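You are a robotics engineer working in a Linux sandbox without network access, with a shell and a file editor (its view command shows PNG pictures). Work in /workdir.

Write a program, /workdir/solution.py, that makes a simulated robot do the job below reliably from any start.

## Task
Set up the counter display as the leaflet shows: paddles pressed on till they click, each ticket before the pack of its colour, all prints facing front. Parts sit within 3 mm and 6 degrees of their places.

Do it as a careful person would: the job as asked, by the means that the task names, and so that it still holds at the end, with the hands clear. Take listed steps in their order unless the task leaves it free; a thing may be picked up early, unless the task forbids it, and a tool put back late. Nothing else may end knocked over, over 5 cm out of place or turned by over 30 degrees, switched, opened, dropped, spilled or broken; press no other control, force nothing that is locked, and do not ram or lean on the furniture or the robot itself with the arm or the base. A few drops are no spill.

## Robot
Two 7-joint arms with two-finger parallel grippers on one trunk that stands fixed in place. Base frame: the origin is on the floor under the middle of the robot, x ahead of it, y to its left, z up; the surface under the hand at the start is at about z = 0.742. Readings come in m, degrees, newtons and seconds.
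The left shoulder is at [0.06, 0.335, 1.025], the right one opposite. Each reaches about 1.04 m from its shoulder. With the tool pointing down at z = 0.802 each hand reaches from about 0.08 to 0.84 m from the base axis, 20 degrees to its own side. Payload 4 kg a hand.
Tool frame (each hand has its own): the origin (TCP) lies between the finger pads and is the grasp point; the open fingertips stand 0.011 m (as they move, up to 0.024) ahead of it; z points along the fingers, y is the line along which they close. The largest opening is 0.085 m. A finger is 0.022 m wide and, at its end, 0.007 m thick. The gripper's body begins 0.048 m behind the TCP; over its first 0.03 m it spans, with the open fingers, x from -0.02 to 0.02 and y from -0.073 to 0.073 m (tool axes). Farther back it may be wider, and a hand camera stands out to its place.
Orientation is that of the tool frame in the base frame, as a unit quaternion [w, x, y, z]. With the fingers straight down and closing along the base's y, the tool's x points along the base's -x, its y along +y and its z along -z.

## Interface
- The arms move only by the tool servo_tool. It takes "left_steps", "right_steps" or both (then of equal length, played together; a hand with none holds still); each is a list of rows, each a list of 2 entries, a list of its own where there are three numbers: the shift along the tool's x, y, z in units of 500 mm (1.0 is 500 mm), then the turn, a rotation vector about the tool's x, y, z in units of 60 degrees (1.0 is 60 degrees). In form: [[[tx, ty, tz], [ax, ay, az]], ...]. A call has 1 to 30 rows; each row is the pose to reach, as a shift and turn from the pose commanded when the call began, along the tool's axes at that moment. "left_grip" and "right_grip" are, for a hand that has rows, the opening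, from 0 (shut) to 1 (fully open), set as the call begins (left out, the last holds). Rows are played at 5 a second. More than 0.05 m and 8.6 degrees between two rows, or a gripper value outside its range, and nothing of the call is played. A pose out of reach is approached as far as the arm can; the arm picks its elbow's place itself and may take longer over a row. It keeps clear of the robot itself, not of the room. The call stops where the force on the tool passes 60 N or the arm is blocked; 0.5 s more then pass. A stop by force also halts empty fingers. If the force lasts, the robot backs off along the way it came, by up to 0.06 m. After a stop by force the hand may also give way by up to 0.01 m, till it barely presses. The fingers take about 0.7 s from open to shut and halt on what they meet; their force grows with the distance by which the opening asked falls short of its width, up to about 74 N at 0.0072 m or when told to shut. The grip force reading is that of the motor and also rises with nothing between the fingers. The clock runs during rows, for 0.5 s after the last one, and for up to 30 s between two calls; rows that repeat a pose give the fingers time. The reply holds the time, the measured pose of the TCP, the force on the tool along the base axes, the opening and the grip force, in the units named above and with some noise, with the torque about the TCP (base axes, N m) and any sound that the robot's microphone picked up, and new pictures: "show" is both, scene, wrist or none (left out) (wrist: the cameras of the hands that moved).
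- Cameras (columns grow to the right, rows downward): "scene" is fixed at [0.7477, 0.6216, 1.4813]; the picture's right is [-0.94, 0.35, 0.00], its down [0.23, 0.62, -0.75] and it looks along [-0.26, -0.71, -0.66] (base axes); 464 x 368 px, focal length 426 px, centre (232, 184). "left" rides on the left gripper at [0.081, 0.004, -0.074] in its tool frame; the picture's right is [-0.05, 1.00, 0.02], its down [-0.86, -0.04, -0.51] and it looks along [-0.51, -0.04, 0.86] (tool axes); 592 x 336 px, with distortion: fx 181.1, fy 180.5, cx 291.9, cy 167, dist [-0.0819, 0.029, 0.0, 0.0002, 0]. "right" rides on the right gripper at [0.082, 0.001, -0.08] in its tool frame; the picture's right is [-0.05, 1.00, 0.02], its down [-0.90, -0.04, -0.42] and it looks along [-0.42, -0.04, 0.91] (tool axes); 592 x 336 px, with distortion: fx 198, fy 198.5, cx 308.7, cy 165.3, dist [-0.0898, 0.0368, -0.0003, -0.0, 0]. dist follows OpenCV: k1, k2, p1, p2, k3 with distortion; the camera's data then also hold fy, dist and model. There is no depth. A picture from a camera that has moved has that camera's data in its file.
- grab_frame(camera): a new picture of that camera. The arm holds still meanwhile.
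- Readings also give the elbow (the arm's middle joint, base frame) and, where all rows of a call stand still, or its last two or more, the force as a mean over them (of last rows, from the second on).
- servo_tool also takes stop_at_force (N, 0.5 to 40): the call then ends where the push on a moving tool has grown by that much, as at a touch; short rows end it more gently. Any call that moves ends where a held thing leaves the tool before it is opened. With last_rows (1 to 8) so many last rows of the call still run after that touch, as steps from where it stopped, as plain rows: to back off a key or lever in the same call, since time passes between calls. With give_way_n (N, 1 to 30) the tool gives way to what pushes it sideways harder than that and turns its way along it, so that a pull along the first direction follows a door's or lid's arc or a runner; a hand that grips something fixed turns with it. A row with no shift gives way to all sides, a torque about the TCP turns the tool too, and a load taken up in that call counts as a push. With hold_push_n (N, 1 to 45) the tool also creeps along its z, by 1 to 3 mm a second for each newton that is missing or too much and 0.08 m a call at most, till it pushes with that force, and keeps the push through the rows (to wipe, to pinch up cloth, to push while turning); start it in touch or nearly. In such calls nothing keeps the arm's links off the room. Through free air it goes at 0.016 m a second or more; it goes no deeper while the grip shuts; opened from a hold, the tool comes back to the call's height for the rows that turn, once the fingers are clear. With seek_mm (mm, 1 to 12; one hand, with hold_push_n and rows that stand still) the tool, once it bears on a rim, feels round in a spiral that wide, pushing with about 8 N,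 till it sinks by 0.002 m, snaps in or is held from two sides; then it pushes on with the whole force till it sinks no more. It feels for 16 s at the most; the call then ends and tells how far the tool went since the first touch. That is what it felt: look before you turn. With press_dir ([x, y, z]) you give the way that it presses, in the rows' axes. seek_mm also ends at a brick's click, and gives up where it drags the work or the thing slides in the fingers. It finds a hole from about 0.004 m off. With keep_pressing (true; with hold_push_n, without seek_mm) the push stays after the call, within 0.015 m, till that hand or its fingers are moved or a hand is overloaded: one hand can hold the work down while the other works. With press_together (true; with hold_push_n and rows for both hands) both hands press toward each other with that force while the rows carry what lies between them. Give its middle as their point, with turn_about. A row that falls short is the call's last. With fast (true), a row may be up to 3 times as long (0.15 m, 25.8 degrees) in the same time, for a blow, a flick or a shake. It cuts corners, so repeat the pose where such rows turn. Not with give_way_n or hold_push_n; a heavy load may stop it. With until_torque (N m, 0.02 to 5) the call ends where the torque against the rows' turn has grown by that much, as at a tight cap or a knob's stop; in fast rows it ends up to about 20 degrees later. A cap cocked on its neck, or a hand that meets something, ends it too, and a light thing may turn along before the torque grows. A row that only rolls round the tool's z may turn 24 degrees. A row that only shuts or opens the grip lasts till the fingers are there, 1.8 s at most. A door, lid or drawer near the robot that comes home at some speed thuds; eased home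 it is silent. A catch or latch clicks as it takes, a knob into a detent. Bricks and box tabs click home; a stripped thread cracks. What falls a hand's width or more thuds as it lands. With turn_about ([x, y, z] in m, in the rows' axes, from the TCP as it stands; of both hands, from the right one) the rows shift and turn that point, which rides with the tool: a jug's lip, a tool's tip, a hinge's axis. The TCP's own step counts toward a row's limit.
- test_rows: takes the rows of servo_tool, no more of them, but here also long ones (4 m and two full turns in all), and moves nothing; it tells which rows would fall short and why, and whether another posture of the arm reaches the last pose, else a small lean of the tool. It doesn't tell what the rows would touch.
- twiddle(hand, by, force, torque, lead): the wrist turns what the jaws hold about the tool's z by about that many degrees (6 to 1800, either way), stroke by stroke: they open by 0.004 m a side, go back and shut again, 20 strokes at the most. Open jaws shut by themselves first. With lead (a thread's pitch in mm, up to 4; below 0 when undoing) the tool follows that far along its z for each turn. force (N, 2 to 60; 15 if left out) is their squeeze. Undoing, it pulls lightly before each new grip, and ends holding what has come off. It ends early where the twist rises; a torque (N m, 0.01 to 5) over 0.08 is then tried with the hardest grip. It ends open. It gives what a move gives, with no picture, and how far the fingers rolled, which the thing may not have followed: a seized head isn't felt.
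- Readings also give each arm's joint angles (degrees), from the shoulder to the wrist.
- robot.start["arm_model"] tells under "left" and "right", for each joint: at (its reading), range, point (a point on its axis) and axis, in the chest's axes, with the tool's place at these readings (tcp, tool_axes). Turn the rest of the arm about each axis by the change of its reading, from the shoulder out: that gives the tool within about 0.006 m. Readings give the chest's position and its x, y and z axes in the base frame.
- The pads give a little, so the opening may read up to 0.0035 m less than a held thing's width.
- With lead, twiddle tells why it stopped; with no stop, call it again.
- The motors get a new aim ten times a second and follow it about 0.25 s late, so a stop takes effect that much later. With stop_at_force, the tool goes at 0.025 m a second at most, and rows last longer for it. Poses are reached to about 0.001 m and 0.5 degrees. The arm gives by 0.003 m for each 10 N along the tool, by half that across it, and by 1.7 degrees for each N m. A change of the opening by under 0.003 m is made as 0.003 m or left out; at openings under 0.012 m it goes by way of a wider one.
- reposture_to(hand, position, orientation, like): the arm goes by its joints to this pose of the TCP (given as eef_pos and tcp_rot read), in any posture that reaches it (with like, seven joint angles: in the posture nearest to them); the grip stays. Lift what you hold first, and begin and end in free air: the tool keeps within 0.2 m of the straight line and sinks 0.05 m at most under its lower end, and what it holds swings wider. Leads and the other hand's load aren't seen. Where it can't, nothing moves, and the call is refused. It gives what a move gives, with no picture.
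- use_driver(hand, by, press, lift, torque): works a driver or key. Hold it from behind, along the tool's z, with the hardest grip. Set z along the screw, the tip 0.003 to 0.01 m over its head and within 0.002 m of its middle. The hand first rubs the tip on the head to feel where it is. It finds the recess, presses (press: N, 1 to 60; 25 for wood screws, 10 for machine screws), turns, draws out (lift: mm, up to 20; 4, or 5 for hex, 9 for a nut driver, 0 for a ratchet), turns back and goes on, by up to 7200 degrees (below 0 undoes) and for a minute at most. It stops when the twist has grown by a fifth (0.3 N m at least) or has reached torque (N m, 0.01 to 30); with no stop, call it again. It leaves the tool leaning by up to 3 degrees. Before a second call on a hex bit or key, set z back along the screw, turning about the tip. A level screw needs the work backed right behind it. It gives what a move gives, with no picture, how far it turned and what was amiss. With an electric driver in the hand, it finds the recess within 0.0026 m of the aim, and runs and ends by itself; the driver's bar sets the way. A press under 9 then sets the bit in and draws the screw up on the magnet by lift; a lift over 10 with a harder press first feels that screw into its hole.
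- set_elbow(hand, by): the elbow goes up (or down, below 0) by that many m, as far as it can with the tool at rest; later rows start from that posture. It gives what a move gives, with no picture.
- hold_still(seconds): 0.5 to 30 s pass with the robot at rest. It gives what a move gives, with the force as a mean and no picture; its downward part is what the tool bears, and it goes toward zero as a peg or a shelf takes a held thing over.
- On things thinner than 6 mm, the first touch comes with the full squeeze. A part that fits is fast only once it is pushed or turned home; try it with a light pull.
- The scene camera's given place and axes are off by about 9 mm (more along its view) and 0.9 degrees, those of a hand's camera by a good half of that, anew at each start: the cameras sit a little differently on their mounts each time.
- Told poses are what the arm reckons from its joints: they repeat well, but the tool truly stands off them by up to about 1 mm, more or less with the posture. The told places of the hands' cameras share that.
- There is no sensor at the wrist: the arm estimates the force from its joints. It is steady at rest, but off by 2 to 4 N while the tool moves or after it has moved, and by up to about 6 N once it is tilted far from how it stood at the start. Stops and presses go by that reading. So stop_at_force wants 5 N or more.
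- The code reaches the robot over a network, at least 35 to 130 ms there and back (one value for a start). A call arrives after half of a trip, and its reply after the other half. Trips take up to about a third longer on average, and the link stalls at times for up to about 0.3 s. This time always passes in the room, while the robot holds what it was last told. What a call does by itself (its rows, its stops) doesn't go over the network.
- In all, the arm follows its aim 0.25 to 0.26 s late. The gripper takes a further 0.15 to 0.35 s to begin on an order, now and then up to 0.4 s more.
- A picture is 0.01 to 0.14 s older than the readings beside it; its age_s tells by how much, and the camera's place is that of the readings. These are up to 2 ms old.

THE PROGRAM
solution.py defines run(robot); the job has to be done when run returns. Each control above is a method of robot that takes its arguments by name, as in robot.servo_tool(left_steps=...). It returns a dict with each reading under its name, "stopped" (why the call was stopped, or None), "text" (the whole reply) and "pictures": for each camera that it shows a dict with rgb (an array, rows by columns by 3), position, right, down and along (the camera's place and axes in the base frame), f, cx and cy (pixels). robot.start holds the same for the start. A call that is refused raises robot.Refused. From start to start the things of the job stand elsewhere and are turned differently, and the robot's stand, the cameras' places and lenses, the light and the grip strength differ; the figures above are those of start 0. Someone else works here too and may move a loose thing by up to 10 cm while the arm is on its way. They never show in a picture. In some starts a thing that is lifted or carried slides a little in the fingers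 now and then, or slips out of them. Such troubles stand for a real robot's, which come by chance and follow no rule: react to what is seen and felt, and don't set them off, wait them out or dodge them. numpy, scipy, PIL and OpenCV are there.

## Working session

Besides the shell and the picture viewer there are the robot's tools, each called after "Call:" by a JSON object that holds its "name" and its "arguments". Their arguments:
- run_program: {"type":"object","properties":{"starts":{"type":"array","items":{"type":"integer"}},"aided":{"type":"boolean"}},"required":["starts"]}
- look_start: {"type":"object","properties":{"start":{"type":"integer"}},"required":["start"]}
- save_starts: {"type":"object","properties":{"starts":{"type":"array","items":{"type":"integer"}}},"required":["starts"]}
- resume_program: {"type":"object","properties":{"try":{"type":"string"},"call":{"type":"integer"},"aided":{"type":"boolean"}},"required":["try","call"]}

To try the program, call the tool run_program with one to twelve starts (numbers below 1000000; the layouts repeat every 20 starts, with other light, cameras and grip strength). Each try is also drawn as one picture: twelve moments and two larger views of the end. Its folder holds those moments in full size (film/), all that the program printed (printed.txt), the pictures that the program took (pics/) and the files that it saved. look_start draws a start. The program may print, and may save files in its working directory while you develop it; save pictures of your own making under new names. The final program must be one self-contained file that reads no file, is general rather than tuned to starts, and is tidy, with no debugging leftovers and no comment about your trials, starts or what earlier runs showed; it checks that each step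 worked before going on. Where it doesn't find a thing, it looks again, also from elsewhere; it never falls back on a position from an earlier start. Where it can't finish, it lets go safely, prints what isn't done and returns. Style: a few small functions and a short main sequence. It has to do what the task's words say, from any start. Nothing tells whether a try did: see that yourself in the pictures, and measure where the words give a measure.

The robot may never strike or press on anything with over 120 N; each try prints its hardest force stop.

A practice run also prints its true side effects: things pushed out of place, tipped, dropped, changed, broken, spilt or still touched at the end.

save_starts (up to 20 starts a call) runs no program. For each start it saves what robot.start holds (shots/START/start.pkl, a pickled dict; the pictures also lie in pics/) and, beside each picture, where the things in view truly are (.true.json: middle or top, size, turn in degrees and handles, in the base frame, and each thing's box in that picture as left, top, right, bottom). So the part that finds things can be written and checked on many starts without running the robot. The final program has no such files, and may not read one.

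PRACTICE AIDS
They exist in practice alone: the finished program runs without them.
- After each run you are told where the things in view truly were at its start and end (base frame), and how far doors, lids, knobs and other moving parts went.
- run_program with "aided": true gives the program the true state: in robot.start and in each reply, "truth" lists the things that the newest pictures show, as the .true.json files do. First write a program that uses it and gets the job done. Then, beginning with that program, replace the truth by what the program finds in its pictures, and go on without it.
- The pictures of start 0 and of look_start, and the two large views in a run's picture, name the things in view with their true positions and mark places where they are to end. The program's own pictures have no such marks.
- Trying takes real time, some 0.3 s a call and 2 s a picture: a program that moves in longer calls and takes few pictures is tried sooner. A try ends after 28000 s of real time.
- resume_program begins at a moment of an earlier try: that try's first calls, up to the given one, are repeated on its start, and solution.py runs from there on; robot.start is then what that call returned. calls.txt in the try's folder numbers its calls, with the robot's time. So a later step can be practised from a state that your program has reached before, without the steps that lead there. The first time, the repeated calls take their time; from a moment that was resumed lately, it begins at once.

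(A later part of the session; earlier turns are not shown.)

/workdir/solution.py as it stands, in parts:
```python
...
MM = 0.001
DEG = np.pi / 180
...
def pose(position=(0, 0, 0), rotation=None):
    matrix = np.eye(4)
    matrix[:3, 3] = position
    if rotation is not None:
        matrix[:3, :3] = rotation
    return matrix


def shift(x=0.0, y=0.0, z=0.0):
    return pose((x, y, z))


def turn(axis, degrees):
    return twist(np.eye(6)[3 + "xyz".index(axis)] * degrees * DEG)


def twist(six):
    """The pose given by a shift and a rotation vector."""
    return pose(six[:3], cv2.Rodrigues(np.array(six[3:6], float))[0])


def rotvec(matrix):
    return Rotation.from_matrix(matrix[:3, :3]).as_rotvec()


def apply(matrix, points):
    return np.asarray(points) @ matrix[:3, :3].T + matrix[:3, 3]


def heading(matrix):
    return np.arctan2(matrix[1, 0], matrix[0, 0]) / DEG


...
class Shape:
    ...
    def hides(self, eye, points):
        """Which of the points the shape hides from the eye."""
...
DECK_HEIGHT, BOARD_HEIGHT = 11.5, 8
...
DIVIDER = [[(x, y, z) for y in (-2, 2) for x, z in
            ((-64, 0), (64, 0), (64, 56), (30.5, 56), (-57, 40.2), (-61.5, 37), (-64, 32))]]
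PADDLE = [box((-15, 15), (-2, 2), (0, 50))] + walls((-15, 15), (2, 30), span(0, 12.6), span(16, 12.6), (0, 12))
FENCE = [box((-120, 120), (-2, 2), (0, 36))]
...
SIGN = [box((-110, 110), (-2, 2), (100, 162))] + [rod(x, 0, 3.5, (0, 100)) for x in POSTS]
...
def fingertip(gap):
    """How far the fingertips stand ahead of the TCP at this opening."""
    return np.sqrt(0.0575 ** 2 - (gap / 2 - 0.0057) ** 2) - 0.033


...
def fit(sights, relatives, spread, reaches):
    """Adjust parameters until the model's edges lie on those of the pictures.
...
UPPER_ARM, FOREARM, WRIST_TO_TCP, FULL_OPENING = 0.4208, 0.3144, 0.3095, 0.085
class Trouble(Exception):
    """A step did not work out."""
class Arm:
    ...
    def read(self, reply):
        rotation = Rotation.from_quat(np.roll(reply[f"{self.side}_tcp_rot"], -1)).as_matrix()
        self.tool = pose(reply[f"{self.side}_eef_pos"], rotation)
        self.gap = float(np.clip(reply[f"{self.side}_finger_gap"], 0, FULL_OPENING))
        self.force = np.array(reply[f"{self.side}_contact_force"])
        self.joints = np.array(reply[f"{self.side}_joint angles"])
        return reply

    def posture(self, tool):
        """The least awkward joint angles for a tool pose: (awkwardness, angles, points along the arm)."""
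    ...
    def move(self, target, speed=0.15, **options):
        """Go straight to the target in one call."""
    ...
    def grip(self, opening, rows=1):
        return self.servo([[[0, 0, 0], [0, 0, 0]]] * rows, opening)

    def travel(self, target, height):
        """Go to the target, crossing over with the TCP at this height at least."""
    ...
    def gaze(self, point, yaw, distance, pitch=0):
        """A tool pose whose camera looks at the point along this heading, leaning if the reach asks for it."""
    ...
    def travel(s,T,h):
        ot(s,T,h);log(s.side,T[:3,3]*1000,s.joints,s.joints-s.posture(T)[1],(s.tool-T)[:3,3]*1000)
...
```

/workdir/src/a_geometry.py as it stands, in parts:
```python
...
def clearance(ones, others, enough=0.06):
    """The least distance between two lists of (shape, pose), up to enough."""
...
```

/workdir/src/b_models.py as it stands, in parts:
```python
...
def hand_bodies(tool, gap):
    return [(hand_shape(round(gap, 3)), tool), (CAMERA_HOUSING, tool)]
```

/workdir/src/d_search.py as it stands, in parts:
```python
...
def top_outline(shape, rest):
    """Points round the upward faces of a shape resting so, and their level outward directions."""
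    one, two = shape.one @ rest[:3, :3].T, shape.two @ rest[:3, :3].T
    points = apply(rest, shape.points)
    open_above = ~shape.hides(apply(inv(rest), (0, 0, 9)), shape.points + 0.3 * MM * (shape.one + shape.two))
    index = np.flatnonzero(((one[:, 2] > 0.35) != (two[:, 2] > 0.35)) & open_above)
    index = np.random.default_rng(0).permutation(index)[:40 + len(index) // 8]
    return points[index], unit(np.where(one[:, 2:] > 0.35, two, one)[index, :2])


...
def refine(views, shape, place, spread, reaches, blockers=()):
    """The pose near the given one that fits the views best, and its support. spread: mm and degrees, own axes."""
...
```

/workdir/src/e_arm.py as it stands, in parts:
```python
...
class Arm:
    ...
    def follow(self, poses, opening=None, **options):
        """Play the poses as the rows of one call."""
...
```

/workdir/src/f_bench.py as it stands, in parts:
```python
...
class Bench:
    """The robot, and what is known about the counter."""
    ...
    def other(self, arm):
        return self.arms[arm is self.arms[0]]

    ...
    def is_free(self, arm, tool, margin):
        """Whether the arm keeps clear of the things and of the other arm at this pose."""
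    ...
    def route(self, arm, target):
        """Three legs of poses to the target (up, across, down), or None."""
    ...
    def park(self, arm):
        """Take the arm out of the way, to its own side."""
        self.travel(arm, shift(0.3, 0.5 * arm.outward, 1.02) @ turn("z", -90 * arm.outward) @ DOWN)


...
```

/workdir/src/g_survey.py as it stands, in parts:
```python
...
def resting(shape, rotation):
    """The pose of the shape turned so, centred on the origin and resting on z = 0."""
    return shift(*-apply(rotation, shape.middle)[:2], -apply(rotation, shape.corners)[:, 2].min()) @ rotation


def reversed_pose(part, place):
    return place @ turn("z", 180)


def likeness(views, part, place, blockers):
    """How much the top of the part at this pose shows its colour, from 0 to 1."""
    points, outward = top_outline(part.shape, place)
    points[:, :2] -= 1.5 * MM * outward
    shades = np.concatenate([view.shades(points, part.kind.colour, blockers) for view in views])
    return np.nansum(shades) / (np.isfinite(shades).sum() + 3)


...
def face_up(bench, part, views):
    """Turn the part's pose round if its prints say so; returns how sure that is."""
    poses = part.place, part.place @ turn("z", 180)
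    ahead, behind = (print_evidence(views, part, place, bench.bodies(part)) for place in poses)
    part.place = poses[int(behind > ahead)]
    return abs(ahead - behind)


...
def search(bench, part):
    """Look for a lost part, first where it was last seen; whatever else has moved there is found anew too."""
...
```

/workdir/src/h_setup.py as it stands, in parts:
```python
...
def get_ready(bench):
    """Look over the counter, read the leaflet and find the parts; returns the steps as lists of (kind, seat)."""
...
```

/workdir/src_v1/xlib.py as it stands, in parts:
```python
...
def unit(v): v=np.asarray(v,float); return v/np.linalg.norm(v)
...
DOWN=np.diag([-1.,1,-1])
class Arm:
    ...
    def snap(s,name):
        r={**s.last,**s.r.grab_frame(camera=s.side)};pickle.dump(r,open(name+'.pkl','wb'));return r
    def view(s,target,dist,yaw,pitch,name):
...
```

```bash
cd /workdir && sed -i 's/shape.hides(apply(inv(rest), (0, 0, 9)),/shape.hides(9 * rest[2, :3],/' src/d_search.py && python - <<'E'
s=open('src/g_survey.py').read()
a=s.index('def reversed_pose');b=s.index('def likeness')
open('src/g_survey.py','w').write(s[:a]+s[b:])
E
cat > src/i_plan.py <<'E'


# ---------------------------------------------------------------- choosing a grasp

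STAND_OFF = shift(z=-0.045)


@dataclass
class Grasp:
    cost: float = np.inf
    part: Part = None
    arm: Arm = None
    hold: np.ndarray = None     # the tool's pose in the part's frame
    width: float = 0
    opening: float = 0
    goal: np.ndarray = None     # where the part is to go, in the base's frame


def holds(part):
    """Ways to hold a part: (dislike, tool pose in the part's frame, width)."""
    for (axis, point, width, dislike), depth, tilt, flip in itertools.product(
            part.kind.grips, (6, 1), range(-180, 180, 15), (0, 180)):
        width *= part.shape.scale
        hold = (shift(*np.multiply(point, part.shape.scale)) @ turn("z", flip + 90 * (axis == "x")) @ turn("y", tilt)
                @ DOWN @ shift(z=depth * MM - fingertip(width)))
        yield dislike + (6 - depth) / 5, hold, width


def cramp(tools, opening, bodies, floor):
    """A cost for the hand's nearness to the bodies and to the floor at these poses."""
    hand = [body for tool in tools for body in hand_bodies(tool, opening)]
    room = min(clearance(hand, bodies, 0.012), min(apply(at, shape.corners)[:, 2].min() for shape, at in hand) - floor)
    return np.inf if room < 0.0005 else 0.008 / room - 0.008 / 0.012


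def best_grasp(bench, part, goals):
    """The easiest way to take the part from where it is to one of the goals."""
    options, best, bodies = [], Grasp(), bench.bodies(part)
    for (dislike, hold, width), goal in itertools.product(holds(part), goals):
        leans = np.arccos([-(place @ hold)[2, 2].clip(-1, 1) for place in (part.place, goal)]) / DEG
        if leans.max() < 80:
            options.append((dislike + (leans / 30) @ (leans / 30), hold, width, goal))
    floor = apply(part.place, part.shape.corners)[:, 2].min()
    for dislike, hold, width, goal in sorted(options, key=lambda option: option[0]):
        if dislike >= best.cost:
            break
        take, put = part.place @ hold, bench.base @ goal @ hold
        stations = take, take @ STAND_OFF, shift(z=0.03) @ take, put, shift(z=part.kind.guide * MM + 0.03) @ put
        strain = {arm: sum(arm.posture(tool)[0] for tool in stations) / 2.5 for arm in bench.arms}
        arm = min(strain, key=strain.get)
        if dislike + strain[arm] < best.cost and clearance(hand_bodies(hold, width + 0.004), [(part.shape, np.eye(4))]) > 0:
            tight = {spare: cramp(stations[:3], width + spare, bodies, floor) + 0.012 / spare - 0.6
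                     for spare in (0.006, 0.009, 0.013, 0.02) if width + spare <= FULL_OPENING}
            spare = min(tight, key=tight.get, default=None)
            cost = (dislike + strain[arm] + tight.get(spare, np.inf)
                    + cramp([put, put @ STAND_OFF], width + 0.008, bodies, bench.table))
            if cost < best.cost:
                best = Grasp(cost, part, arm, hold, width, width + spare, goal)
    return best


def stopovers(bench, part):
    """Free spots on the deck and behind the base where the part can be stood upright for a new grasp."""
    spots = [(x, -22, 0) for x in (0, -80, 80)] + [(x, 135, -DECK_HEIGHT) for x in (0, -100, 100)]
    for spot in spots:
        goals = [shift(*np.multiply(spot, bench.scale)) @ resting(part.shape, turn("z", yaw)) for yaw in range(0, 360, 30)]
        yield [goal for goal in goals if clearance([(part.shape, shift(z=0.004) @ bench.base @ goal)],
                                                   bench.bodies(part), 0.003) >= 0.003]


def choose_grasp(bench, parts, seat):
    """The best grasp that takes one of the parts to the seat, or failing that to a stopover."""
    seats = [seat, seat @ turn("z", 180)] if parts[0].kind is FENCE else [seat]
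    best = min((best_grasp(bench, part, seats) for part in parts), key=lambda grasp: grasp.cost)
    for part in parts:
        for goals in stopovers(bench, part) if best.cost > 12 and part.kind is not SIGN else ():
            grasp = best_grasp(bench, part, goals)
            if grasp.cost + 4 < best.cost:
                return grasp
    if best.part is None:
        raise Trouble(f"there is no way to grasp the {parts[0].kind.name}")
    return best


def take_watch(bench, arm, place):
    """Bring the other hand's camera to where it sees the face of the held part at this pose."""
    watcher, shape, options = bench.other(arm), arm.part.shape, []
    points = apply(place, shape.points[shape.points[:, 2] < 0.06][::3])
    blockers = bench.bodies() + hand_bodies(arm.tool, arm.gap)
    for yaw, pitch, distance in itertools.product(range(0, 360, 15), (20, 40), (0.24, 0.29, 0.35)):
        tool = watcher.gaze(points.mean(0), yaw, distance, pitch, 0.1)
        awkward, eye = watcher.posture(tool)[0], (tool @ watcher.mount)[:3, 3]
        if awkward < np.inf:
            hidden = np.any([body.hides(apply(inv(at), eye), apply(inv(at), points)) for body, at in blockers], 0).mean()
            aslant = 1 - abs(unit(eye - points.mean(0)) @ place[:3, 1])
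            away = max(0, (points[0, 1] - eye[1]) * watcher.outward)
            options.append((awkward + 5 * hidden + 5 * aslant + 12 * distance + 10 * away, tool))
    for _, tool in sorted(options, key=lambda option: option[0]):
        if bench.is_free(watcher, tool, 0.03) and bench.route(watcher, tool):
            log('watch %.2f' % _, apply(inv(place), (tool @ watcher.mount)[:3, 3]) * 1000)  # DEV
            return bench.travel(watcher, tool)
    raise Trouble("the other hand finds no place to watch from")
E
cat > src/j_handle.py <<'E'


# ---------------------------------------------------------------- handling the parts

def misfit(shape, a, b):
    """How far apart the shape's corners are at two poses."""
    return norm(apply(a, shape.corners) - apply(b, shape.corners), axis=1).max()


def register(bench, view, blockers):
    """Shift a view by the small error that the base shows it to have; returns that shift."""
    middle = shift(*view.tool[:3, 3])

    def offset(x):
        return middle @ twist(x) @ inv(middle)

    x, support = fit([(view, bench.base_shape, blockers)], lambda x: [inv(offset(x) @ view.camera) @ bench.base],
                     [0.0015] * 3 + [0.002] * 3, (4, 3, 2, 1.5))
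    log('   register', view.arm.side[0], '%.2f' % support, x[:3] * 1000, x[3:] / DEG)  # DEV
    view.told, view.tool = offset(x) @ view.told, offset(x) @ view.tool
    return support


def look_with_both(bench, arm, part, place):
    """Views from both hands, made to agree on the base, and the part's pose that they show near this one."""
    views = [arm.look(), bench.other(arm).look()]
    hand = hand_bodies(arm.tool, arm.gap)
    for view in views:
        register(bench, view, bench.bodies(part)[1:] + hand + [(part.shape, place)])
    blockers = bench.bodies(part) + hand
    place, support = refine(views, part.shape, place, (4, 2, 4, 2, 5, 2), (6, 4, 3, 2, 1.5), blockers)
    return views, place, support, likeness(views, part, place, blockers)


def pick(bench, grasp):
    arm, part = grasp.arm, grasp.part
    bench.park(bench.other(arm))
    arm.grip(grasp.opening)
    bench.travel(arm, part.place @ grasp.hold @ STAND_OFF)
    view, blockers = arm.look(), bench.bodies(part)
    place, support = refine([view], part.shape, part.place, (1.5, 1.5, 0.3, 0.5, 0.2, 1.5), (5, 4, 3, 2, 1.5), blockers)
    like = likeness([view], part, place, blockers)
    log('pregrasp %.2f %.2f' % (support, like), (inv(part.place) @ place)[:3, 3] * 1000, rotvec(inv(part.place) @ place) / DEG, where(part, place))  # DEV
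    if support * like < 0.25 or misfit(part.shape, place, part.place) > 0.006:
        part.place = None
        raise Trouble(f"the {part.kind.name} has been moved")
    part.place = place
    arm.move(place @ grasp.hold @ shift(z=-0.03))
    if arm.move(place @ grasp.hold, 0.025, stop_at_force=8)["stopped"]:
        arm.move(arm.aim @ STAND_OFF)
        part.place = None
        raise Trouble(f"the fingers met something beside the {part.kind.name}")
    arm.grip(grasp.width - part.kind.squeeze)
    arm.part, arm.held, part.place = part, inv(grasp.hold), None
    arm.move(shift(z=0.03) @ arm.aim, 0.05)


def align(bench, arm, target):
    """Correct the hand's pose until both cameras see the held part at the target."""
    for _ in range(4):
        views, place, support, like = look_with_both(bench, arm, arm.part, arm.tool @ arm.held)
        held = inv(views[0].tool) @ place
        log('align %.2f %.2f' % (support, like), 'slid', (inv(arm.held) @ held)[:3, 3] * 1000, rotvec(inv(arm.held) @ held) / DEG, 'off %.1f' % (misfit(arm.part.shape, place, target) * 1000), where(arm.part, place))  # DEV
        if support * like < 0.2:
            raise Trouble(f"the {arm.part.kind.name} is not in the hand")
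        arm.held = held
        arm.aim_error = inv(arm.tool) @ arm.aim
        corrected = target @ inv(place) @ arm.aim
        if misfit(arm.part.shape, place, target) < 0.0012:
            return arm.move(corrected)
        arm.move(corrected, 0.05)


def let_go(arm, place):
    arm.part.place, arm.part.last_seen = place, arm.tool[:3, 3]
    arm.grip(max(arm.gap, 0.003) + 0.01)
    arm.part = None
    arm.move(arm.aim @ STAND_OFF, 0.06)


def put(bench, grasp):
    arm, part, goal = grasp.arm, grasp.part, bench.base @ grasp.goal
    height = part.kind.guide * bench.scale + 0.004
    bench.travel(arm, shift(z=height + 0.022) @ goal @ inv(arm.held))
    take_watch(bench, arm, shift(z=height) @ goal)
    for _ in range(3):
        align(bench, arm, shift(z=height) @ goal)
        above, start = arm.aim, arm.tool[2, 3]
        arm.move(shift(z=-height - 0.001) @ above, 0.012, stop_at_force=7)
        if part.kind is PADDLE and norm(grasp.goal[:3, :3] - np.eye(3)) < 0.01:
            arm.follow([arm.aim] * 10, hold_push_n=42, seek_mm=2, press_dir=(-arm.aim[2, :3]).tolist())
        short = arm.tool[2, 3] - start + height
        log('short %.1f' % (short * 1000))  # DEV
        if short < 0.002:
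            break
        arm.move(shift(z=0.005) @ above, 0.04)
    let_go(arm, goal)
    views, part.place, support, like = look_with_both(bench, arm, part, goal)
    sure = face_up(bench, part, views)
    log('VERIFY %.2f %.2f %.2f' % (support, like, sure), (inv(goal) @ part.place)[:3, 3] * 1000, rotvec(inv(goal) @ part.place) / DEG, where(part, goal))  # DEV
    if support * like < 0.2:
        part.place = None


def fill(bench, kind, seat):
    for _ in range(3):
        parts = [part for part in bench.parts if part.kind is kind and part.seat is None]
        try:
            if all(part.place is None for part in parts):
                search(bench, parts[0])
            grasp = choose_grasp(bench, [part for part in parts if part.place is not None], seat)
            log('==== PLAN', kind.name, grasp.arm.side, '%.1f' % grasp.cost, grasp.hold[:3, 3] * 1000, grasp.hold[:3, 2], 'open %.0f' % (grasp.opening * 1000), 'goal', grasp.goal[:3, 3] * 1000, heading(grasp.goal))  # DEV
            pick(bench, grasp)
            put(bench, grasp)
            part = grasp.part
            if part.place is not None and norm(apply(part.place, part.shape.middle) - apply(bench.base @ seat, part.shape.middle)) < 0.003:
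                part.seat = seat
                return True
        except Trouble as trouble:
            log('TROUBLE', trouble)  # DEV
            print(trouble)
            if any(arm.part for arm in bench.arms):
                return False
    return False


def run(robot):
    bench = Bench(robot)
    hook(bench)  # DEV
    for step in get_ready(bench):
        for kind, seat in step:
            if not fill(bench, kind, seat):
                return print("not done:", kind.name)
    for arm in bench.arms:
        bench.park(arm)
E
cat > src/xdev.py <<'E'

import pickle,time,os
np.set_printoptions(precision=1,suppress=True,linewidth=250)
DEV={'calls':0,'truth':[],'views':[]}
def log(*a): open('log.txt','a').write('%d '%DEV['calls']+' '.join(' '.join(map(str,a)).split()).replace('[ ','[')+'\n')
def extra(r):
    keys=[k.replace('_',' ') for k in r]+list(r)
    return ' | '.join(l for l in r['text'].splitlines() if not l.startswith(('left_','right_','clock','chest','truth')))[:300]
def where(part,place=None):
    place=part.place if place is None else place;c=apply(place,part.shape.middle)
    T=[t for t in DEV['truth'] if part.kind.name.split()[-1] in t['name'] and 'board' not in t['name'] and 'centre' in t]
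    if not T: return 'at %s %.0f'%(c*1000,heading(place))
    t=min(T,key=lambda t:norm(c-t['centre']))
    return 'TRUE-this %s yaw %.0f tilt %s'%((t['centre']-c)*1000,(t['yaw']+90*(part.kind is DIVIDER)-heading(place)+180)%360-180,t['tilt'])
class Spy:
    def __init__(s,r): s.r=r;s.start=r.start;s.Refused=r.Refused
    def __getattr__(s,n):
        def f(**k):
            r=getattr(s.r,n)(**k);DEV['calls']+=1
            if n=='grab_frame' and r.get('truth'): DEV['truth']=r['truth']
            return r
        return f
def hook(bench):
    bench.robot=Spy(bench.robot);DEV['bench']=bench
    for a in bench.arms: a.robot=bench.robot
    ol=Arm.look
    def look(s):
        v=ol(s);b=bench
        with open('views.pkl','ab') as f: pickle.dump(dict(call=DEV['calls'],side=s.side,lens={k:x for k,x in v.lens.items() if k!='rgb'},base=b.base,scale=b.scale,leaflet=b.leaflet,parts=[(p.kind.name,p.place,p.seat,p.last_seen) for p in b.parts],arms={a.side:dict(tool=a.tool,aim=a.aim,gap=a.gap,elbow=a.elbow,joints=a.joints,mount=a.mount,mount_error=a.mount_error,grey=a.grey,held=a.held,part=a.part and b.parts.index(a.part)) for a in b.arms},truth=DEV['truth']),f)
        return v
    Arm.look=look
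E
cat > mk.sh <<'E'
#!/bin/sh
cd /workdir; cat src/[a-w]_*.py src/xdev.py $1 > solution.py; python -c "import solution"
E
chmod +x mk.sh; ./mk.sh; mkdir -p old; mv src/x[123].py src/xlib.py mbase*.py mp*.py o.py t1.py t2.py t4.py t5.py cal?.pkl mont.py old/; cat runs/008_start4/calls.txt | cut -c1-150 | head -9; df -h . | tail -1
```

```text
1 15.3 s reposture_to
2 16.3 s servo_tool
3 19.3 s reposture_to
4 20.5 s servo_tool
5 20.6 s grab_frame
6 22.2 s servo_tool
7 26.3 s reposture_to
8 27.9 s servo_tool
9 28.1 s grab_frame
/dev/vda        252G  1.9G   80G   3% /
```

Call:
{"name": "run_program", "arguments": {"starts": [0,9], "aided": true}}

```text
start 0: the program ran to its end; ended at 220 s after 114 calls; force stops 0; side effects: display divider4 is still touched; picture: runs/009_start0/film.png
truly, at the start (base frame, m): divider middle [0.589, 0.237, 0.776], turned 65.0 degrees; divider middle [0.59, 0.207, 0.776], turned 68.0 degrees; divider middle [0.575, 0.17, 0.776], turned 68.0 degrees; divider middle [0.56, 0.132, 0.776], turned 68.0 degrees; cell pack middle [0.514, -0.48, 0.789], turned 143.0 degrees; orange ticket middle [0.364, -0.496, 0.771], turned 75.0 degrees; tea light pack middle [0.504, -0.375, 0.787], turned 48.0 degrees; green ticket middle [0.456, -0.351, 0.771], turned 85.0 degrees; night bulb pack middle [0.45, -0.546, 0.79], turned -176.0 degrees; blue ticket middle [0.407, -0.398, 0.771], turned 64.0 degrees; front fence middle [0.7, 0.098, 0.767], turned 68.0 degrees; header sign middle [0.594, -0.497, 0.827], turned -113.0 degrees; paddle middle [0.503, 0.09, 0.773], turned -92.0 degrees; paddle middle [0.547, 0.082, 0.773], turned -12.0 degrees; paddle middle [0.617, 0.046, 0.773], turned -53.0 degrees; divider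 board middle [0.612, 0.133, 0.751], turned -112.0 degrees
truly, at the end (base frame, m): divider middle [0.589, 0.237, 0.776], turned 65.0 degrees; divider middle [0.59, 0.207, 0.776], turned 68.0 degrees; divider middle [0.575, 0.17, 0.776], turned 68.0 degrees; divider middle [0.599, -0.049, 0.799], turned -109.0 degrees; cell pack middle [0.514, -0.48, 0.789], turned 143.0 degrees; tea light pack middle [0.504, -0.375, 0.787], turned 48.0 degrees; green ticket middle [0.456, -0.351, 0.771], turned 85.0 degrees; night bulb pack middle [0.45, -0.546, 0.79], turned -176.0 degrees; blue ticket middle [0.407, -0.398, 0.771], turned 64.0 degrees; front fence middle [0.7, 0.098, 0.767], turned 68.0 degrees; header sign middle [0.594, -0.497, 0.827], turned -113.0 degrees; paddle middle [0.503, 0.09, 0.773], turned -92.0 degrees; paddle middle [0.547, 0.082, 0.773], turned -12.0 degrees; paddle middle [0.617, 0.046, 0.773], turned -53.0 degrees; display base middle [0.559, -0.149, 0.761], turned -110.0 degrees; divider board middle [0.612, 0.133, 0.751], turned -112.0 degrees
the divider is not in the hand
not done: divider

start 9: the program ran to its end; ended at 346 s after 229 calls; force stops 0; side effects: display divider3 is still touched; picture: runs/009_start9/film.png
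truly, at the start (base frame, m): divider middle [0.527, 0.346, 0.778], turned 63.0 degrees; divider middle [0.507, 0.289, 0.778], turned 62.0 degrees; divider middle [0.492, 0.277, 0.778], turned 63.0 degrees; divider middle [0.468, 0.264, 0.778], turned 56.0 degrees; cell pack middle [0.396, -0.358, 0.79], turned -180.0 degrees; orange ticket middle [0.337, -0.48, 0.772], turned 107.0 degrees; tea light pack middle [0.377, -0.273, 0.788], turned 18.0 degrees; green ticket middle [0.356, -0.391, 0.772], turned 106.0 degrees; night bulb pack middle [0.449, -0.442, 0.791], turned 65.0 degrees; blue ticket middle [0.305, -0.34, 0.772], turned 109.0 degrees; front fence middle [0.607, 0.197, 0.769], turned 63.0 degrees; header sign middle [0.519, -0.349, 0.827], turned -77.0 degrees; paddle middle [0.396, 0.199, 0.775], turned 156.0 degrees; paddle middle [0.459, 0.203, 0.775], turned -135.0 degrees; paddle middle [0.516, 0.162, 0.775], turned 121.0 degrees; divider board middle [0.525, 0.238, 0.753], turned -117.0 degrees
truly, at the end (base frame, m): divider middle [0.527, 0.346, 0.778], turned 63.0 degrees; divider middle [0.505, 0.019, 0.775], turned -111.0 degrees; divider middle [0.507, 0.034, 0.818], turned -99.0 degrees; divider middle [0.503, 0.009, 0.772], turned -101.0 degrees; cell pack middle [0.396, -0.358, 0.79], turned -180.0 degrees; orange ticket middle [0.337, -0.48, 0.772], turned 107.0 degrees; tea light pack middle [0.377, -0.273, 0.788], turned 18.0 degrees; green ticket middle [0.356, -0.391, 0.772], turned 106.0 degrees; night bulb pack middle [0.449, -0.442, 0.791], turned 65.0 degrees; blue ticket middle [0.305, -0.34, 0.772], turned 109.0 degrees; front fence middle [0.607, 0.197, 0.769], turned 63.0 degrees; header sign middle [0.519, -0.349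, 0.827], turned -77.0 degrees; paddle middle [0.396, 0.199, 0.775], turned 156.0 degrees; paddle middle [0.459, 0.203, 0.775], turned -135.0 degrees; paddle middle [0.516, 0.162, 0.775], turned 121.0 degrees; display base middle [0.49, -0.067, 0.763], turned -98.0 degrees
the divider is not in the hand
not done: divider
```

```bash
cd /workdir && head -12 runs/009_start0/log.txt | cut -c1-260; grep -v "^[0-9]* [lr] " runs/009_start0/log.txt | cut -c1-200; tail -22 runs/009_start0/log.txt | grep "^[0-9]* [lr] " | cut -c1-200
```

```text
1 r 20 t 7.8 [370.3 -406.5 1037.3] e [0.2 0. -0.2] 0.3 F [3.2 0. -2. ] gap 85.0 0.1 [-53 5 -42 104 3 72 32] right joints allow a turn about the tool's z of: [210.0, -210.0]
2 r 14 t 11.2 [300.2 -500.1 1020.2] e [0.2 -0.1 0.2] 0.2 F [2.8 -0.3 -0.6] gap 85.0 0.0 [-59 1 -24 111 0 68 -55] right joints allow a turn about the tool's z of: [120.0, -230.0]
3 r 2 t 12.2 [300.5 -500. 1020.2] e [0.5 0. 0.2] 0.0 F [2.1 -0.1 -0.2] gap 85.0 0.1 [-59 1 -24 111 0 68 -55] right joints allow a turn about the tool's z of: [120.0, -230.0]
3 REPOSTURE right [-58.8 1. -23.5 110.7 0.4 68.4 -54.8] [-108.9 27.4 -104.1 111.3 27.2 77.3 -93.3]
5 r 2 t 16.9 [300. -500. 1019.5] e [0. 0. -0.5] 0.2 F [1.7 -0.3 -0.4] gap 85.0 0.1 [-107 26 -98 110 27 76 -89] right joints allow a turn about the tool's z of: [110.0, -310.0]
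6 r 2 t 17.9 [300. -500. 1019.5] e [0. 0. -0.5] 0.2 F [1.7 -0.4 -0.5] gap 85.0 0.1 [-107 26 -98 110 27 76 -89] right joints allow a turn about the tool's z of: [110.0, -310.0]
7 l 6 t 19.7 [480. -96.3 954.8] e [-0.5 -0.3 0.8] 0.3 F [-0.2 -0.3 1.6] gap 85.0 0.1 [30 32 -32 94 46 41 124] left joints allow a turn about the tool's z of: [60.0, -360.0]
8 l 5 t 21.3 [480.3 -96.2 883.5] e [-0.2 -0.2 0. ] 0.1 F [0.7 -0.7 1.9] gap 85.0 0.1 [34 37 -25 99 55 31 113] left joints allow a turn about the tool's z of: [70.0, -360.0]
9 base view 0.85
10 l 5 t 23.4 [480.5 -95.9 954.1] e [0. 0.1 0.1] 0.2 F [-0.3 -0.8 -0.4] gap 85.0 0.1 [29 32 -32 94 46 41 124] left joints allow a turn about the tool's z of: [60.0, -360.0]
11 l 8 t 25.6 [584.2 -61.4 955.8] e [-0.6 0. 0.5] 0.3 F [-0.4 -0.3 1.2] gap 85.0 0.0 [25 60 -33 31 18 95 122] left joints allow a turn about the tool's z of: [50.0, -310.0]
12 l 7 t 27.6 [584.8 -60.8 853.8] e [-0. 0.6 -0.5] 0.1 F [0.6 -0.2 1.1] gap 85.0 0.2 [22 63 -32 44 19 80 122] left joints allow a turn about the tool's z of: [60.0, -320.0]
3 REPOSTURE right [-58.8 1. -23.5 110.7 0.4 68.4 -54.8] [-108.9 27.4 -104.1 111.3 27.2 77.3 -93.3]
9 base view 0.85
13 base view 0.83
17 base view 0.81
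21 base view 0.76
25 base view 0.76
45 REPOSTURE left [-15.3 -0.5 20.5 112.3 0. 68.1 -54.2] [-110.1 27.4 -105.1 111.9 27.1 77.3 -93.2]
52 base view 0.89
56 base view 0.77
60 base view 0.77
64 base view 0.84
68 base view 0.85
72 REPOSTURE right [-38.6 16.3 -25.4 102.6 4. 47.9 -167.3] [29.8 26.6 67.6 102.8 -38.9 58.6 -128.7]
89 calibrated 0.8203328130286568 [2.1 -7.4 19. -0. -0.1 -12. -0.6 1. -15.1 -11.7 -8.5 9.9 1.9 0.8 -2.2 -0.1 5.6 -2.6 -7.4] slack 0.3984302005770572
94 leaflet 0.97 {'orange': 115, 'green': 317, 'blue': 250}
94 order ['orange', 'green', 'blue']
94 identify fence ['0.33', '0.31', '0.31', '0.30', '0.00', '0.00']
94 identify divider ['0.50', '0.48', '0.46', '0.43', '0.41', '0.41', '0.36']
94 found 0.50 sure 0.00 TRUE-this [0.4 -0.5 -0.7] yaw 0 tilt 0
94 found 0.49 sure 0.00 TRUE-this [0.4 0.9 -0.1] yaw -0 tilt 0
94 found 0.47 sure 0.00 TRUE-this [-0.1 0. -0.2] yaw 0 tilt 0
94 found 0.44 sure 0.00 TRUE-this [0. -0.2 -0.2] yaw 1 tilt 0
94 identify paddle ['0.67', '0.67', '0.63', '0.59', '0.36', '0.33', '0.33']
94 found 0.67 sure 0.00 TRUE-this [0.6 -0.4 -0.6] yaw 0 tilt 0
94 found 0.67 sure 0.00 TRUE-this [0.9 -0.5 -0.9] yaw 1 tilt 0
94 found 0.63 sure 0.00 TRUE-this [0.3 0.4 -0.8] yaw 0 tilt 0
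94 identify sign ['0.78', '0.60', '0.55', '0.47', '0.41', '0.23', '0.21']
94 found 0.78 sure 1.01 TRUE-this [1.4 0.2 -0.4] yaw 0 tilt 0
94 identify green pack ['0.70', '0.40', '0.34', '0.28', '0.24']
94 found 0.70 sure 1.09 TRUE-this [0.5 0.4 -0.4] yaw 0 tilt 0
94 identify blue pack ['0.77', '0.76', '0.44', '0.33', '0.30', '0.27', '0.26']
94 found 0.77 sure 1.35 TRUE-this [0.8 -0.4 -0.7] yaw -0 tilt 0
94 identify orange pack ['0.73', '0.33', '0.31', '0.23', '0.16']
94 found 0.74 sure 1.18 TRUE-this [1.1 -0.4 -0.3] yaw -0 tilt 0
94 identify blue ticket ['0.62', '0.44', '0.35', '0.00', '0.00', '0.00', '0.00']
94 found 0.59 sure 1.80 TRUE-this [0.8 0.3 0.1] yaw 0 tilt 0
94 identify green ticket ['0.48', '0.36', '0.35', '0.01', '0.00', '0.00', '0.00']
94 found 0.47 sure 0.15 TRUE-this [0.1 0.4 0.1] yaw 1 tilt 0
94 identify orange ticket ['0.60', '0.41', '0.39', '0.00', '0.00', '0.00', '0.00']
94 found 0.58 sure 1.82 TRUE-this [43.3 97.6 -1.5] yaw -10 tilt 0
94 ==== PLAN divider right 0.0 [-0. 0. 55.5] [0. 0. -1.] open 24 goal [-106.7 4.5 0. ] 90.0
99 pregrasp 0.94 0.58 [-0.3 0.1 0. ] [-0.3 0. -0.2] TRUE-this [0.2 -0.2 -0.7] yaw 0 tilt 0
107 watch 3.17 [50. 229.6 81.2]
111 register r 0.00 [0. 0. 0.] [0. 0. 0.]
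111 register l 0.77 [-0.6 -0.7 0.1] [0.1 -0. 0. ]
111 align 0.83 0.31 slid [0.5 -1.2 0.1] [-1. -0.2 -0.9] off 22.3 TRUE-this [-0.1 0.6 0.3] yaw 1 tilt 0
114 register r 0.00 [0. 0. 0.] [0. 0. 0.]
114 register l 0.79 [-0.5 -0.5 0.2] [0. 0. 0.]
114 align 0.80 0.24 slid [1. 1.5 0.2] [0.8 -1. -0.5] off 2.1 TRUE-this [-0.6 0.6 -0.1] yaw 1 tilt 1
114 TROUBLE the divider is not in the hand
97 r 6 t 192.0 [552.9 125.6 981.9] e [-0.1 -0.6 -0.6] 0.3 F [2.3 0.6 2.5] gap 24.0 0.1 [47 58 24 26 -20 98 -59] right joints allow a turn about the tool's z of: [120.0, -240.0]
98 r 8 t 194.2 [558.4 131.5 850.3] e [-0.4 -0.1 -0.2] 0.1 F [3.5 0.3 0.9] gap 24.0 0.0 [50 62 24 42 -22 78 -56] right joints allow a turn about the tool's z of: [130.0, -250.0]
100 r 2 t 195.3 [559.1 131.3 836.2] e [0.1 0.1 0.6] 0.1 F [1. 0.3 0.1] gap 24.0 0.1 [50 62 24 44 -22 76 -56] right joints allow a turn about the tool's z of: [130.0, -250.0]
101 r 8 t 197.4 [559.6 131.1 805.5] e [0.2 -0.6 -0.1] 0.1 F [1.3 1.5 -0.1] gap 24.0 0.0 [50 64 23 46 -22 72 -55] right joints allow a turn about the tool's z of: [130.0, -250.0]
102 r 1 t 199.1 [559.6 131.1 805.7] e [0.2 -0.6 0.1] 0.1 F [1.2 1.5 -0.1] gap 3.6 69.2 [50 64 23 46 -22 72 -55] right joints allow a turn about the tool's z of: [130.0, -250.0]
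103 r 5 t 200.6 [559.2 131.6 835.6] e [-0.2 -0.1 0. ] 0.1 F [2.7 -0.2 -3. ] gap 3.6 69.4 [50 62 23 44 -21 76 -56] right joints allow a turn about the tool's z of: [130.0, -250.0]
104 r 10 t 203.3 [544.9 117.6 1013.3] e [0.4 -0.3 -0.6] 0.1 F [0.3 0.1 -1. ] gap 3.6 69.1 [47 55 23 25 -20 100 -60] right joints allow a turn about the tool's z of: [120.0, -240.0]
105 r 20 t 207.8 [592.4 -28.8 1013.5] e [0.6 -0.3 -0.1] 0.3 F [0.3 0.8 -0.3] gap 3.6 69.6 [28 45 -4 45 2 90 106] right joints allow a turn about the tool's z of: [300.0, -80.0]
106 r 3 t 209.0 [599.2 -51.1 1013.1] e [0.3 -0.6 -0.4] 0.3 F [1.8 0. 0.8] gap 3.6 69.3 [25 44 -6 47 4 89 130] right joints allow a turn about the tool's z of: [330.0, -50.0]
107 r 10 t 211.6 [599. -50.8 849.5] e [0.1 -0.3 -0.3] 0.3 F [0.9 0.6 -1.8] gap 3.6 69.3 [24 50 -6 65 5 65 130] right joints allow a turn about the tool's z of: [340.0, -70.0]
108 l 14 t 215.8 [666.1 54.5 987.9] e [0.3 0.1 0.3] 0.2 F [1. 1.4 0.1] gap 85.0 0.1 [0 72 -68 20 22 101 -85] left joints allow a turn about the tool's z of: [260.0, -90.0]
109 l 8 t 218.0 [666. 54.2 849.8] e [0.2 -0.2 -0.4] 0.2 F [1.3 0.4 1. ] gap 85.0 0.2 [-6 80 -67 36 25 85 -81] left joints allow a turn about the tool's z of: [260.0, -100.0]
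112 r 4 t 219.7 [598.5 -50. 827.7] e [-0.1 -0.1 -0.3] 0.2 F [0.9 0. 0.1] gap 3.6 68.8 [24 52 -7 67 5 61 131] right joints allow a turn about the tool's z of: [340.0, -70.0]
```

View /workdir/runs/009_start9/film.png

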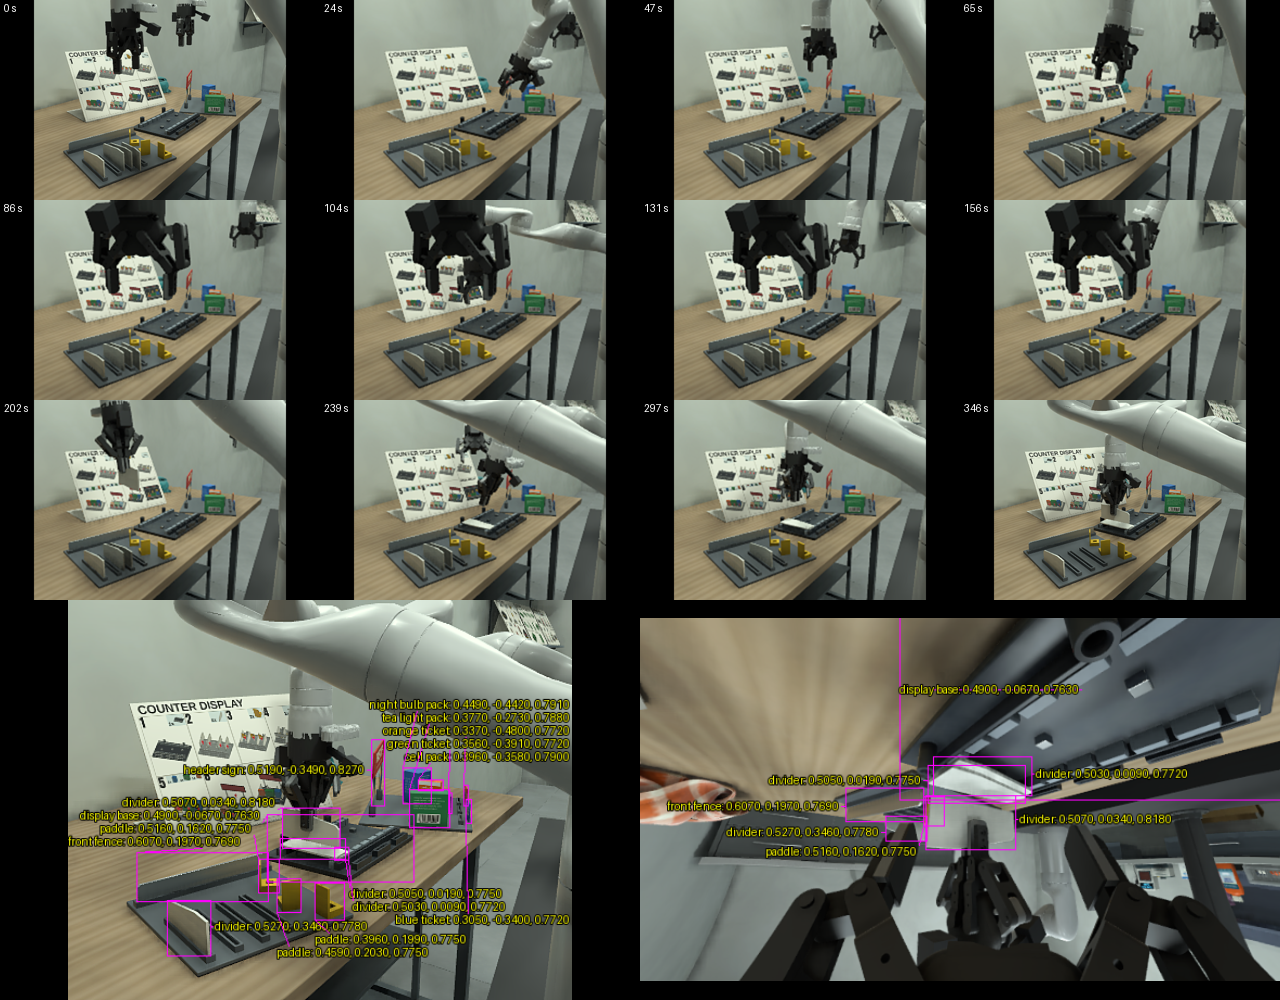

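```bash
cd /workdir && sed -i "s/if not l.startswith(('left_'/if 'joints allow' not in l and not l.startswith(('left_'/" src/xdev.py; sed 's/ [a-z]* joints allow.*\]//' runs/009_start9/log.txt | awk '/PLAN/{n++} n==1' | cut -c1-250 | head -50
```

```text
91 ==== PLAN divider left 3.7 [-26.4 0. 54.9] [0.3 0. -1. ] open 13 goal [-103.4 4.3 0. ] 90.0
92 r 20 t 181.2 [436.8 -331.9 1021.5] e [-0.8 -0.4 0.2] 0.2 F [1.8 1. -1.3] gap 85.0 0.1 [-69 31 -99 111 42 65 -17]
93 r 15 t 184.8 [299.7 -499.8 1020.6] e [-0.3 0.2 0.6] 0.2 F [1.6 1. 0.2] gap 85.0 0.2 [-111 13 -87 110 14 70 -71]
94 r 2 t 185.8 [299.8 -500.1 1020.5] e [-0.2 -0.1 0.5] 0.2 F [1.8 1.3 0.1] gap 85.0 0.0 [-111 13 -87 110 14 70 -71]
95 l 1 t 187.3 [300.3 499.5 1020.1] e [0.3 -0.5 0.1] 0.2 F [-0.3 1.2 -1.5] gap 12.0 0.2 [-107 26 -98 110 27 75 -88]
96 l 16 t 191.1 [498.9 242.8 987.5] e [0. -0.3 0. ] 0.2 F [-0.4 1.8 0.3] gap 12.0 0.1 [-19 54 -78 74 48 105 -18]
97 l 8 t 193.2 [498.8 242.6 851.3] e [-0.1 -0.5 -0.1] 0.3 F [0. 1.5 -0.8] gap 12.0 0.0 [-19 64 -72 86 55 90 -24]
98 pregrasp 0.66 0.63 [0.2 0.1 0. ] [0. 0. 0.] TRUE-this [0.7 -0.3 -0.9] yaw -0 tilt 0
99 l 2 t 194.3 [495.8 245.3 837.6] e [0.3 0.1 0.7] 0.2 F [-0.5 0.3 -1.5] gap 12.0 0.0 [-19 64 -72 87 56 89 -25]
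100 l 7 t 196.3 [489.3 249.7 808. ] e [0.2 0.1 0.1] 0.3 F [-1.4 0.6 0.8] gap 12.0 0.1 [-20 66 -70 90 58 86 -27]
101 l 1 t 197.4 [489.3 249.7 808.2] e [0.2 0.1 0.3] 0.2 F [-1.4 0.5 1.1] gap 3.6 17.1 [-20 66 -70 90 58 86 -27]
102 l 5 t 199.0 [489.2 249.7 838.4] e [0.1 0.1 0.5] 0.2 F [-0.7 0.6 -2.1] gap 3.6 17.2 [-20 64 -72 89 56 88 -25]
103 l 10 t 201.6 [489. 249.4 1016.6] e [-0.1 -0.2 0.6] 0.2 F [-0.8 1.6 -0.4] gap 3.6 17.2 [-19 49 -76 73 43 106 -16]
104 l 20 t 206.1 [482.6 38.8 1016.8] e [0.3 -0.2 1. ] 0.3 F [0.8 2.5 -2.3] gap 3.6 17.5 [-3 58 -101 88 73 98 100]
105 l 10 t 208.7 [482. 39.1 851.9] e [-0.3 0.1 0.3] 0.2 F [1.2 0.6 -1.9] gap 3.6 16.8 [-3 71 -90 102 87 86 88]
105 watch 3.94 [137.9 -190.4 82. ]
106 r 12 t 212.9 [558.9 -79.5 987.2] e [0.1 -0.8 0.2] 0.1 F [1.1 0.3 0.8] gap 85.0 0.1 [-16 61 -67 60 13 84 -93]
107 r 8 t 215.8 [559.1 -78.5 850.5] e [0.3 0.2 0.8] 0.1 F [0.5 -0.3 0.4] gap 85.0 0.0 [-17 70 -62 68 18 70 -88]
109 register l 0.00 [0. 0. 0.] [0. 0. 0.]
109 register r 0.73 [0.1 0.2 0.3] [-0.1 0. -0. ]
109 align 0.71 0.32 slid [-1.4 -0.9 -1.8] [-0.8 3.5 -0.2] off 24.2 TRUE-this [-0.1 0.3 -0.9] yaw 1 tilt 4
110 l 4 t 217.4 [480.8 38.9 830.2] e [0.2 -0.3 0.6] 0.2 F [0.9 1.2 -2. ] gap 3.6 16.7 [-2 72 -87 107 92 85 83]
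112 register l 0.00 [0. 0. 0.] [0. 0. 0.]
112 register r 0.74 [0.2 0.1 0.3] [-0.1 0. -0. ]
112 align 0.78 0.31 slid [0.4 -1.6 0.1] [-1.5 0.5 -0.1] off 2.3 TRUE-this [-1.4 1.2 -2.1] yaw 0 tilt 1
113 l 2 t 218.6 [479.2 39.8 829.1] e [-0.1 -0.2 0.3] 0.3 F [1.8 1.3 -1.9] gap 3.6 17.5 [0 72 -86 107 92 86 82]
115 register l 0.00 [0. 0. 0.] [0. 0. 0.]
115 register r 0.75 [0.2 0. 0.4] [-0.1 0. -0. ]
115 align 0.81 0.32 slid [0.3 0.3 0.2] [0.2 -0.2 -0.1] off 0.9 TRUE-this [-1.3 1.4 -1.4] yaw 1 tilt 2
116 l 2 t 219.8 [479.3 39.8 829. ] e [-0.2 0.2 -0.1] 0.4 F [1.5 1.3 -2. ] gap 3.6 17.0 [0 72 -86 106 92 86 82]
117 l 10 t 221.3 [479.9 39.5 826. ] e [0.4 -0.1 16.7] 0.4 F [1.6 1.8 -1.4] gap 3.6 16.4 [0 72 -86 106 92 86 81] stopped in row 5 (left hand): the force on the tool changed by as much as was asked; the commanded pose now lies on the row's line, as far
117 short 15.8
118 l 3 t 222.4 [479.2 39.9 834.3] e [-0.3 0.3 0.2] 0.3 F [1.3 1.4 -1.3] gap 3.6 17.0 [-1 71 -87 106 91 86 82]
120 register l 0.00 [0. 0. 0.] [0. 0. 0.]
120 register r 0.75 [0.2 0.1 0.4] [-0.1 0. -0. ]
120 align 0.78 0.38 slid [-0.4 0.3 -0.1] [0.5 0.2 0.1] off 5.0 TRUE-this [-1. 1.3 -1.5] yaw 1 tilt 2
121 l 2 t 223.7 [479.4 40. 828.9] e [-0.5 0.7 -0.3] 0.2 F [0.3 1.3 -1.6] gap 3.6 17.5 [-1 72 -86 107 92 85 82]
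123 register l 0.00 [0. 0. 0.] [0. 0. 0.]
123 register r 0.75 [0.2 0.2 0.4] [-0.1 0. -0. ]
123 align 0.81 0.33 slid [-0. -0.1 0.1] [-0.1 -0.1 0.1] off 0.7 TRUE-this [-1. 1.4 -2.1] yaw 0 tilt 2
124 l 2 t 224.9 [480.1 39. 830. ] e [-0.2 -0. 0.4] 0.2 F [0.1 1. -1.6] gap 3.6 16.5 [-1 71 -86 107 92 85 82]
125 l 10 t 226.5 [480. 38.3 825.1] e [-0.3 -0.7 15.2] 0.3 F [-0.3 1.4 0.8] gap 3.6 17.5 [-1 72 -85 107 92 85 82] stopped in row 5 (left hand): the force on the tool changed by as much as was asked; the commanded pose now lies on the row's line, as fa
125 short 13.9
126 l 3 t 227.7 [480.4 40.3 833.9] e [0.1 1.3 -0.7] 0.2 F [0.6 0.3 -1.2] gap 3.6 17.0 [-1 71 -86 106 91 85 83]
128 register l 0.00 [0. 0. 0.] [0. 0. 0.]
128 register r 0.74 [0.2 0.1 0.4] [-0.1 0. -0. ]
128 align 0.79 0.34 slid [0.5 -0.4 0.3] [-0.2 -0.5 -0.2] off 5.6 TRUE-this [-1.3 1.5 -1.5] yaw 0 tilt 2
129 l 2 t 228.9 [479.6 39.4 829.7] e [-0.1 0.9 -0.3] 0.5 F [1.6 1.5 -0.4] gap 3.6 17.3 [-1 71 -86 106 91 85 82]
131 register l 0.00 [0. 0. 0.] [0. 0. 0.]
131 register r 0.74 [0.2 0.2 0.4] [-0.1 0. -0. ]
```

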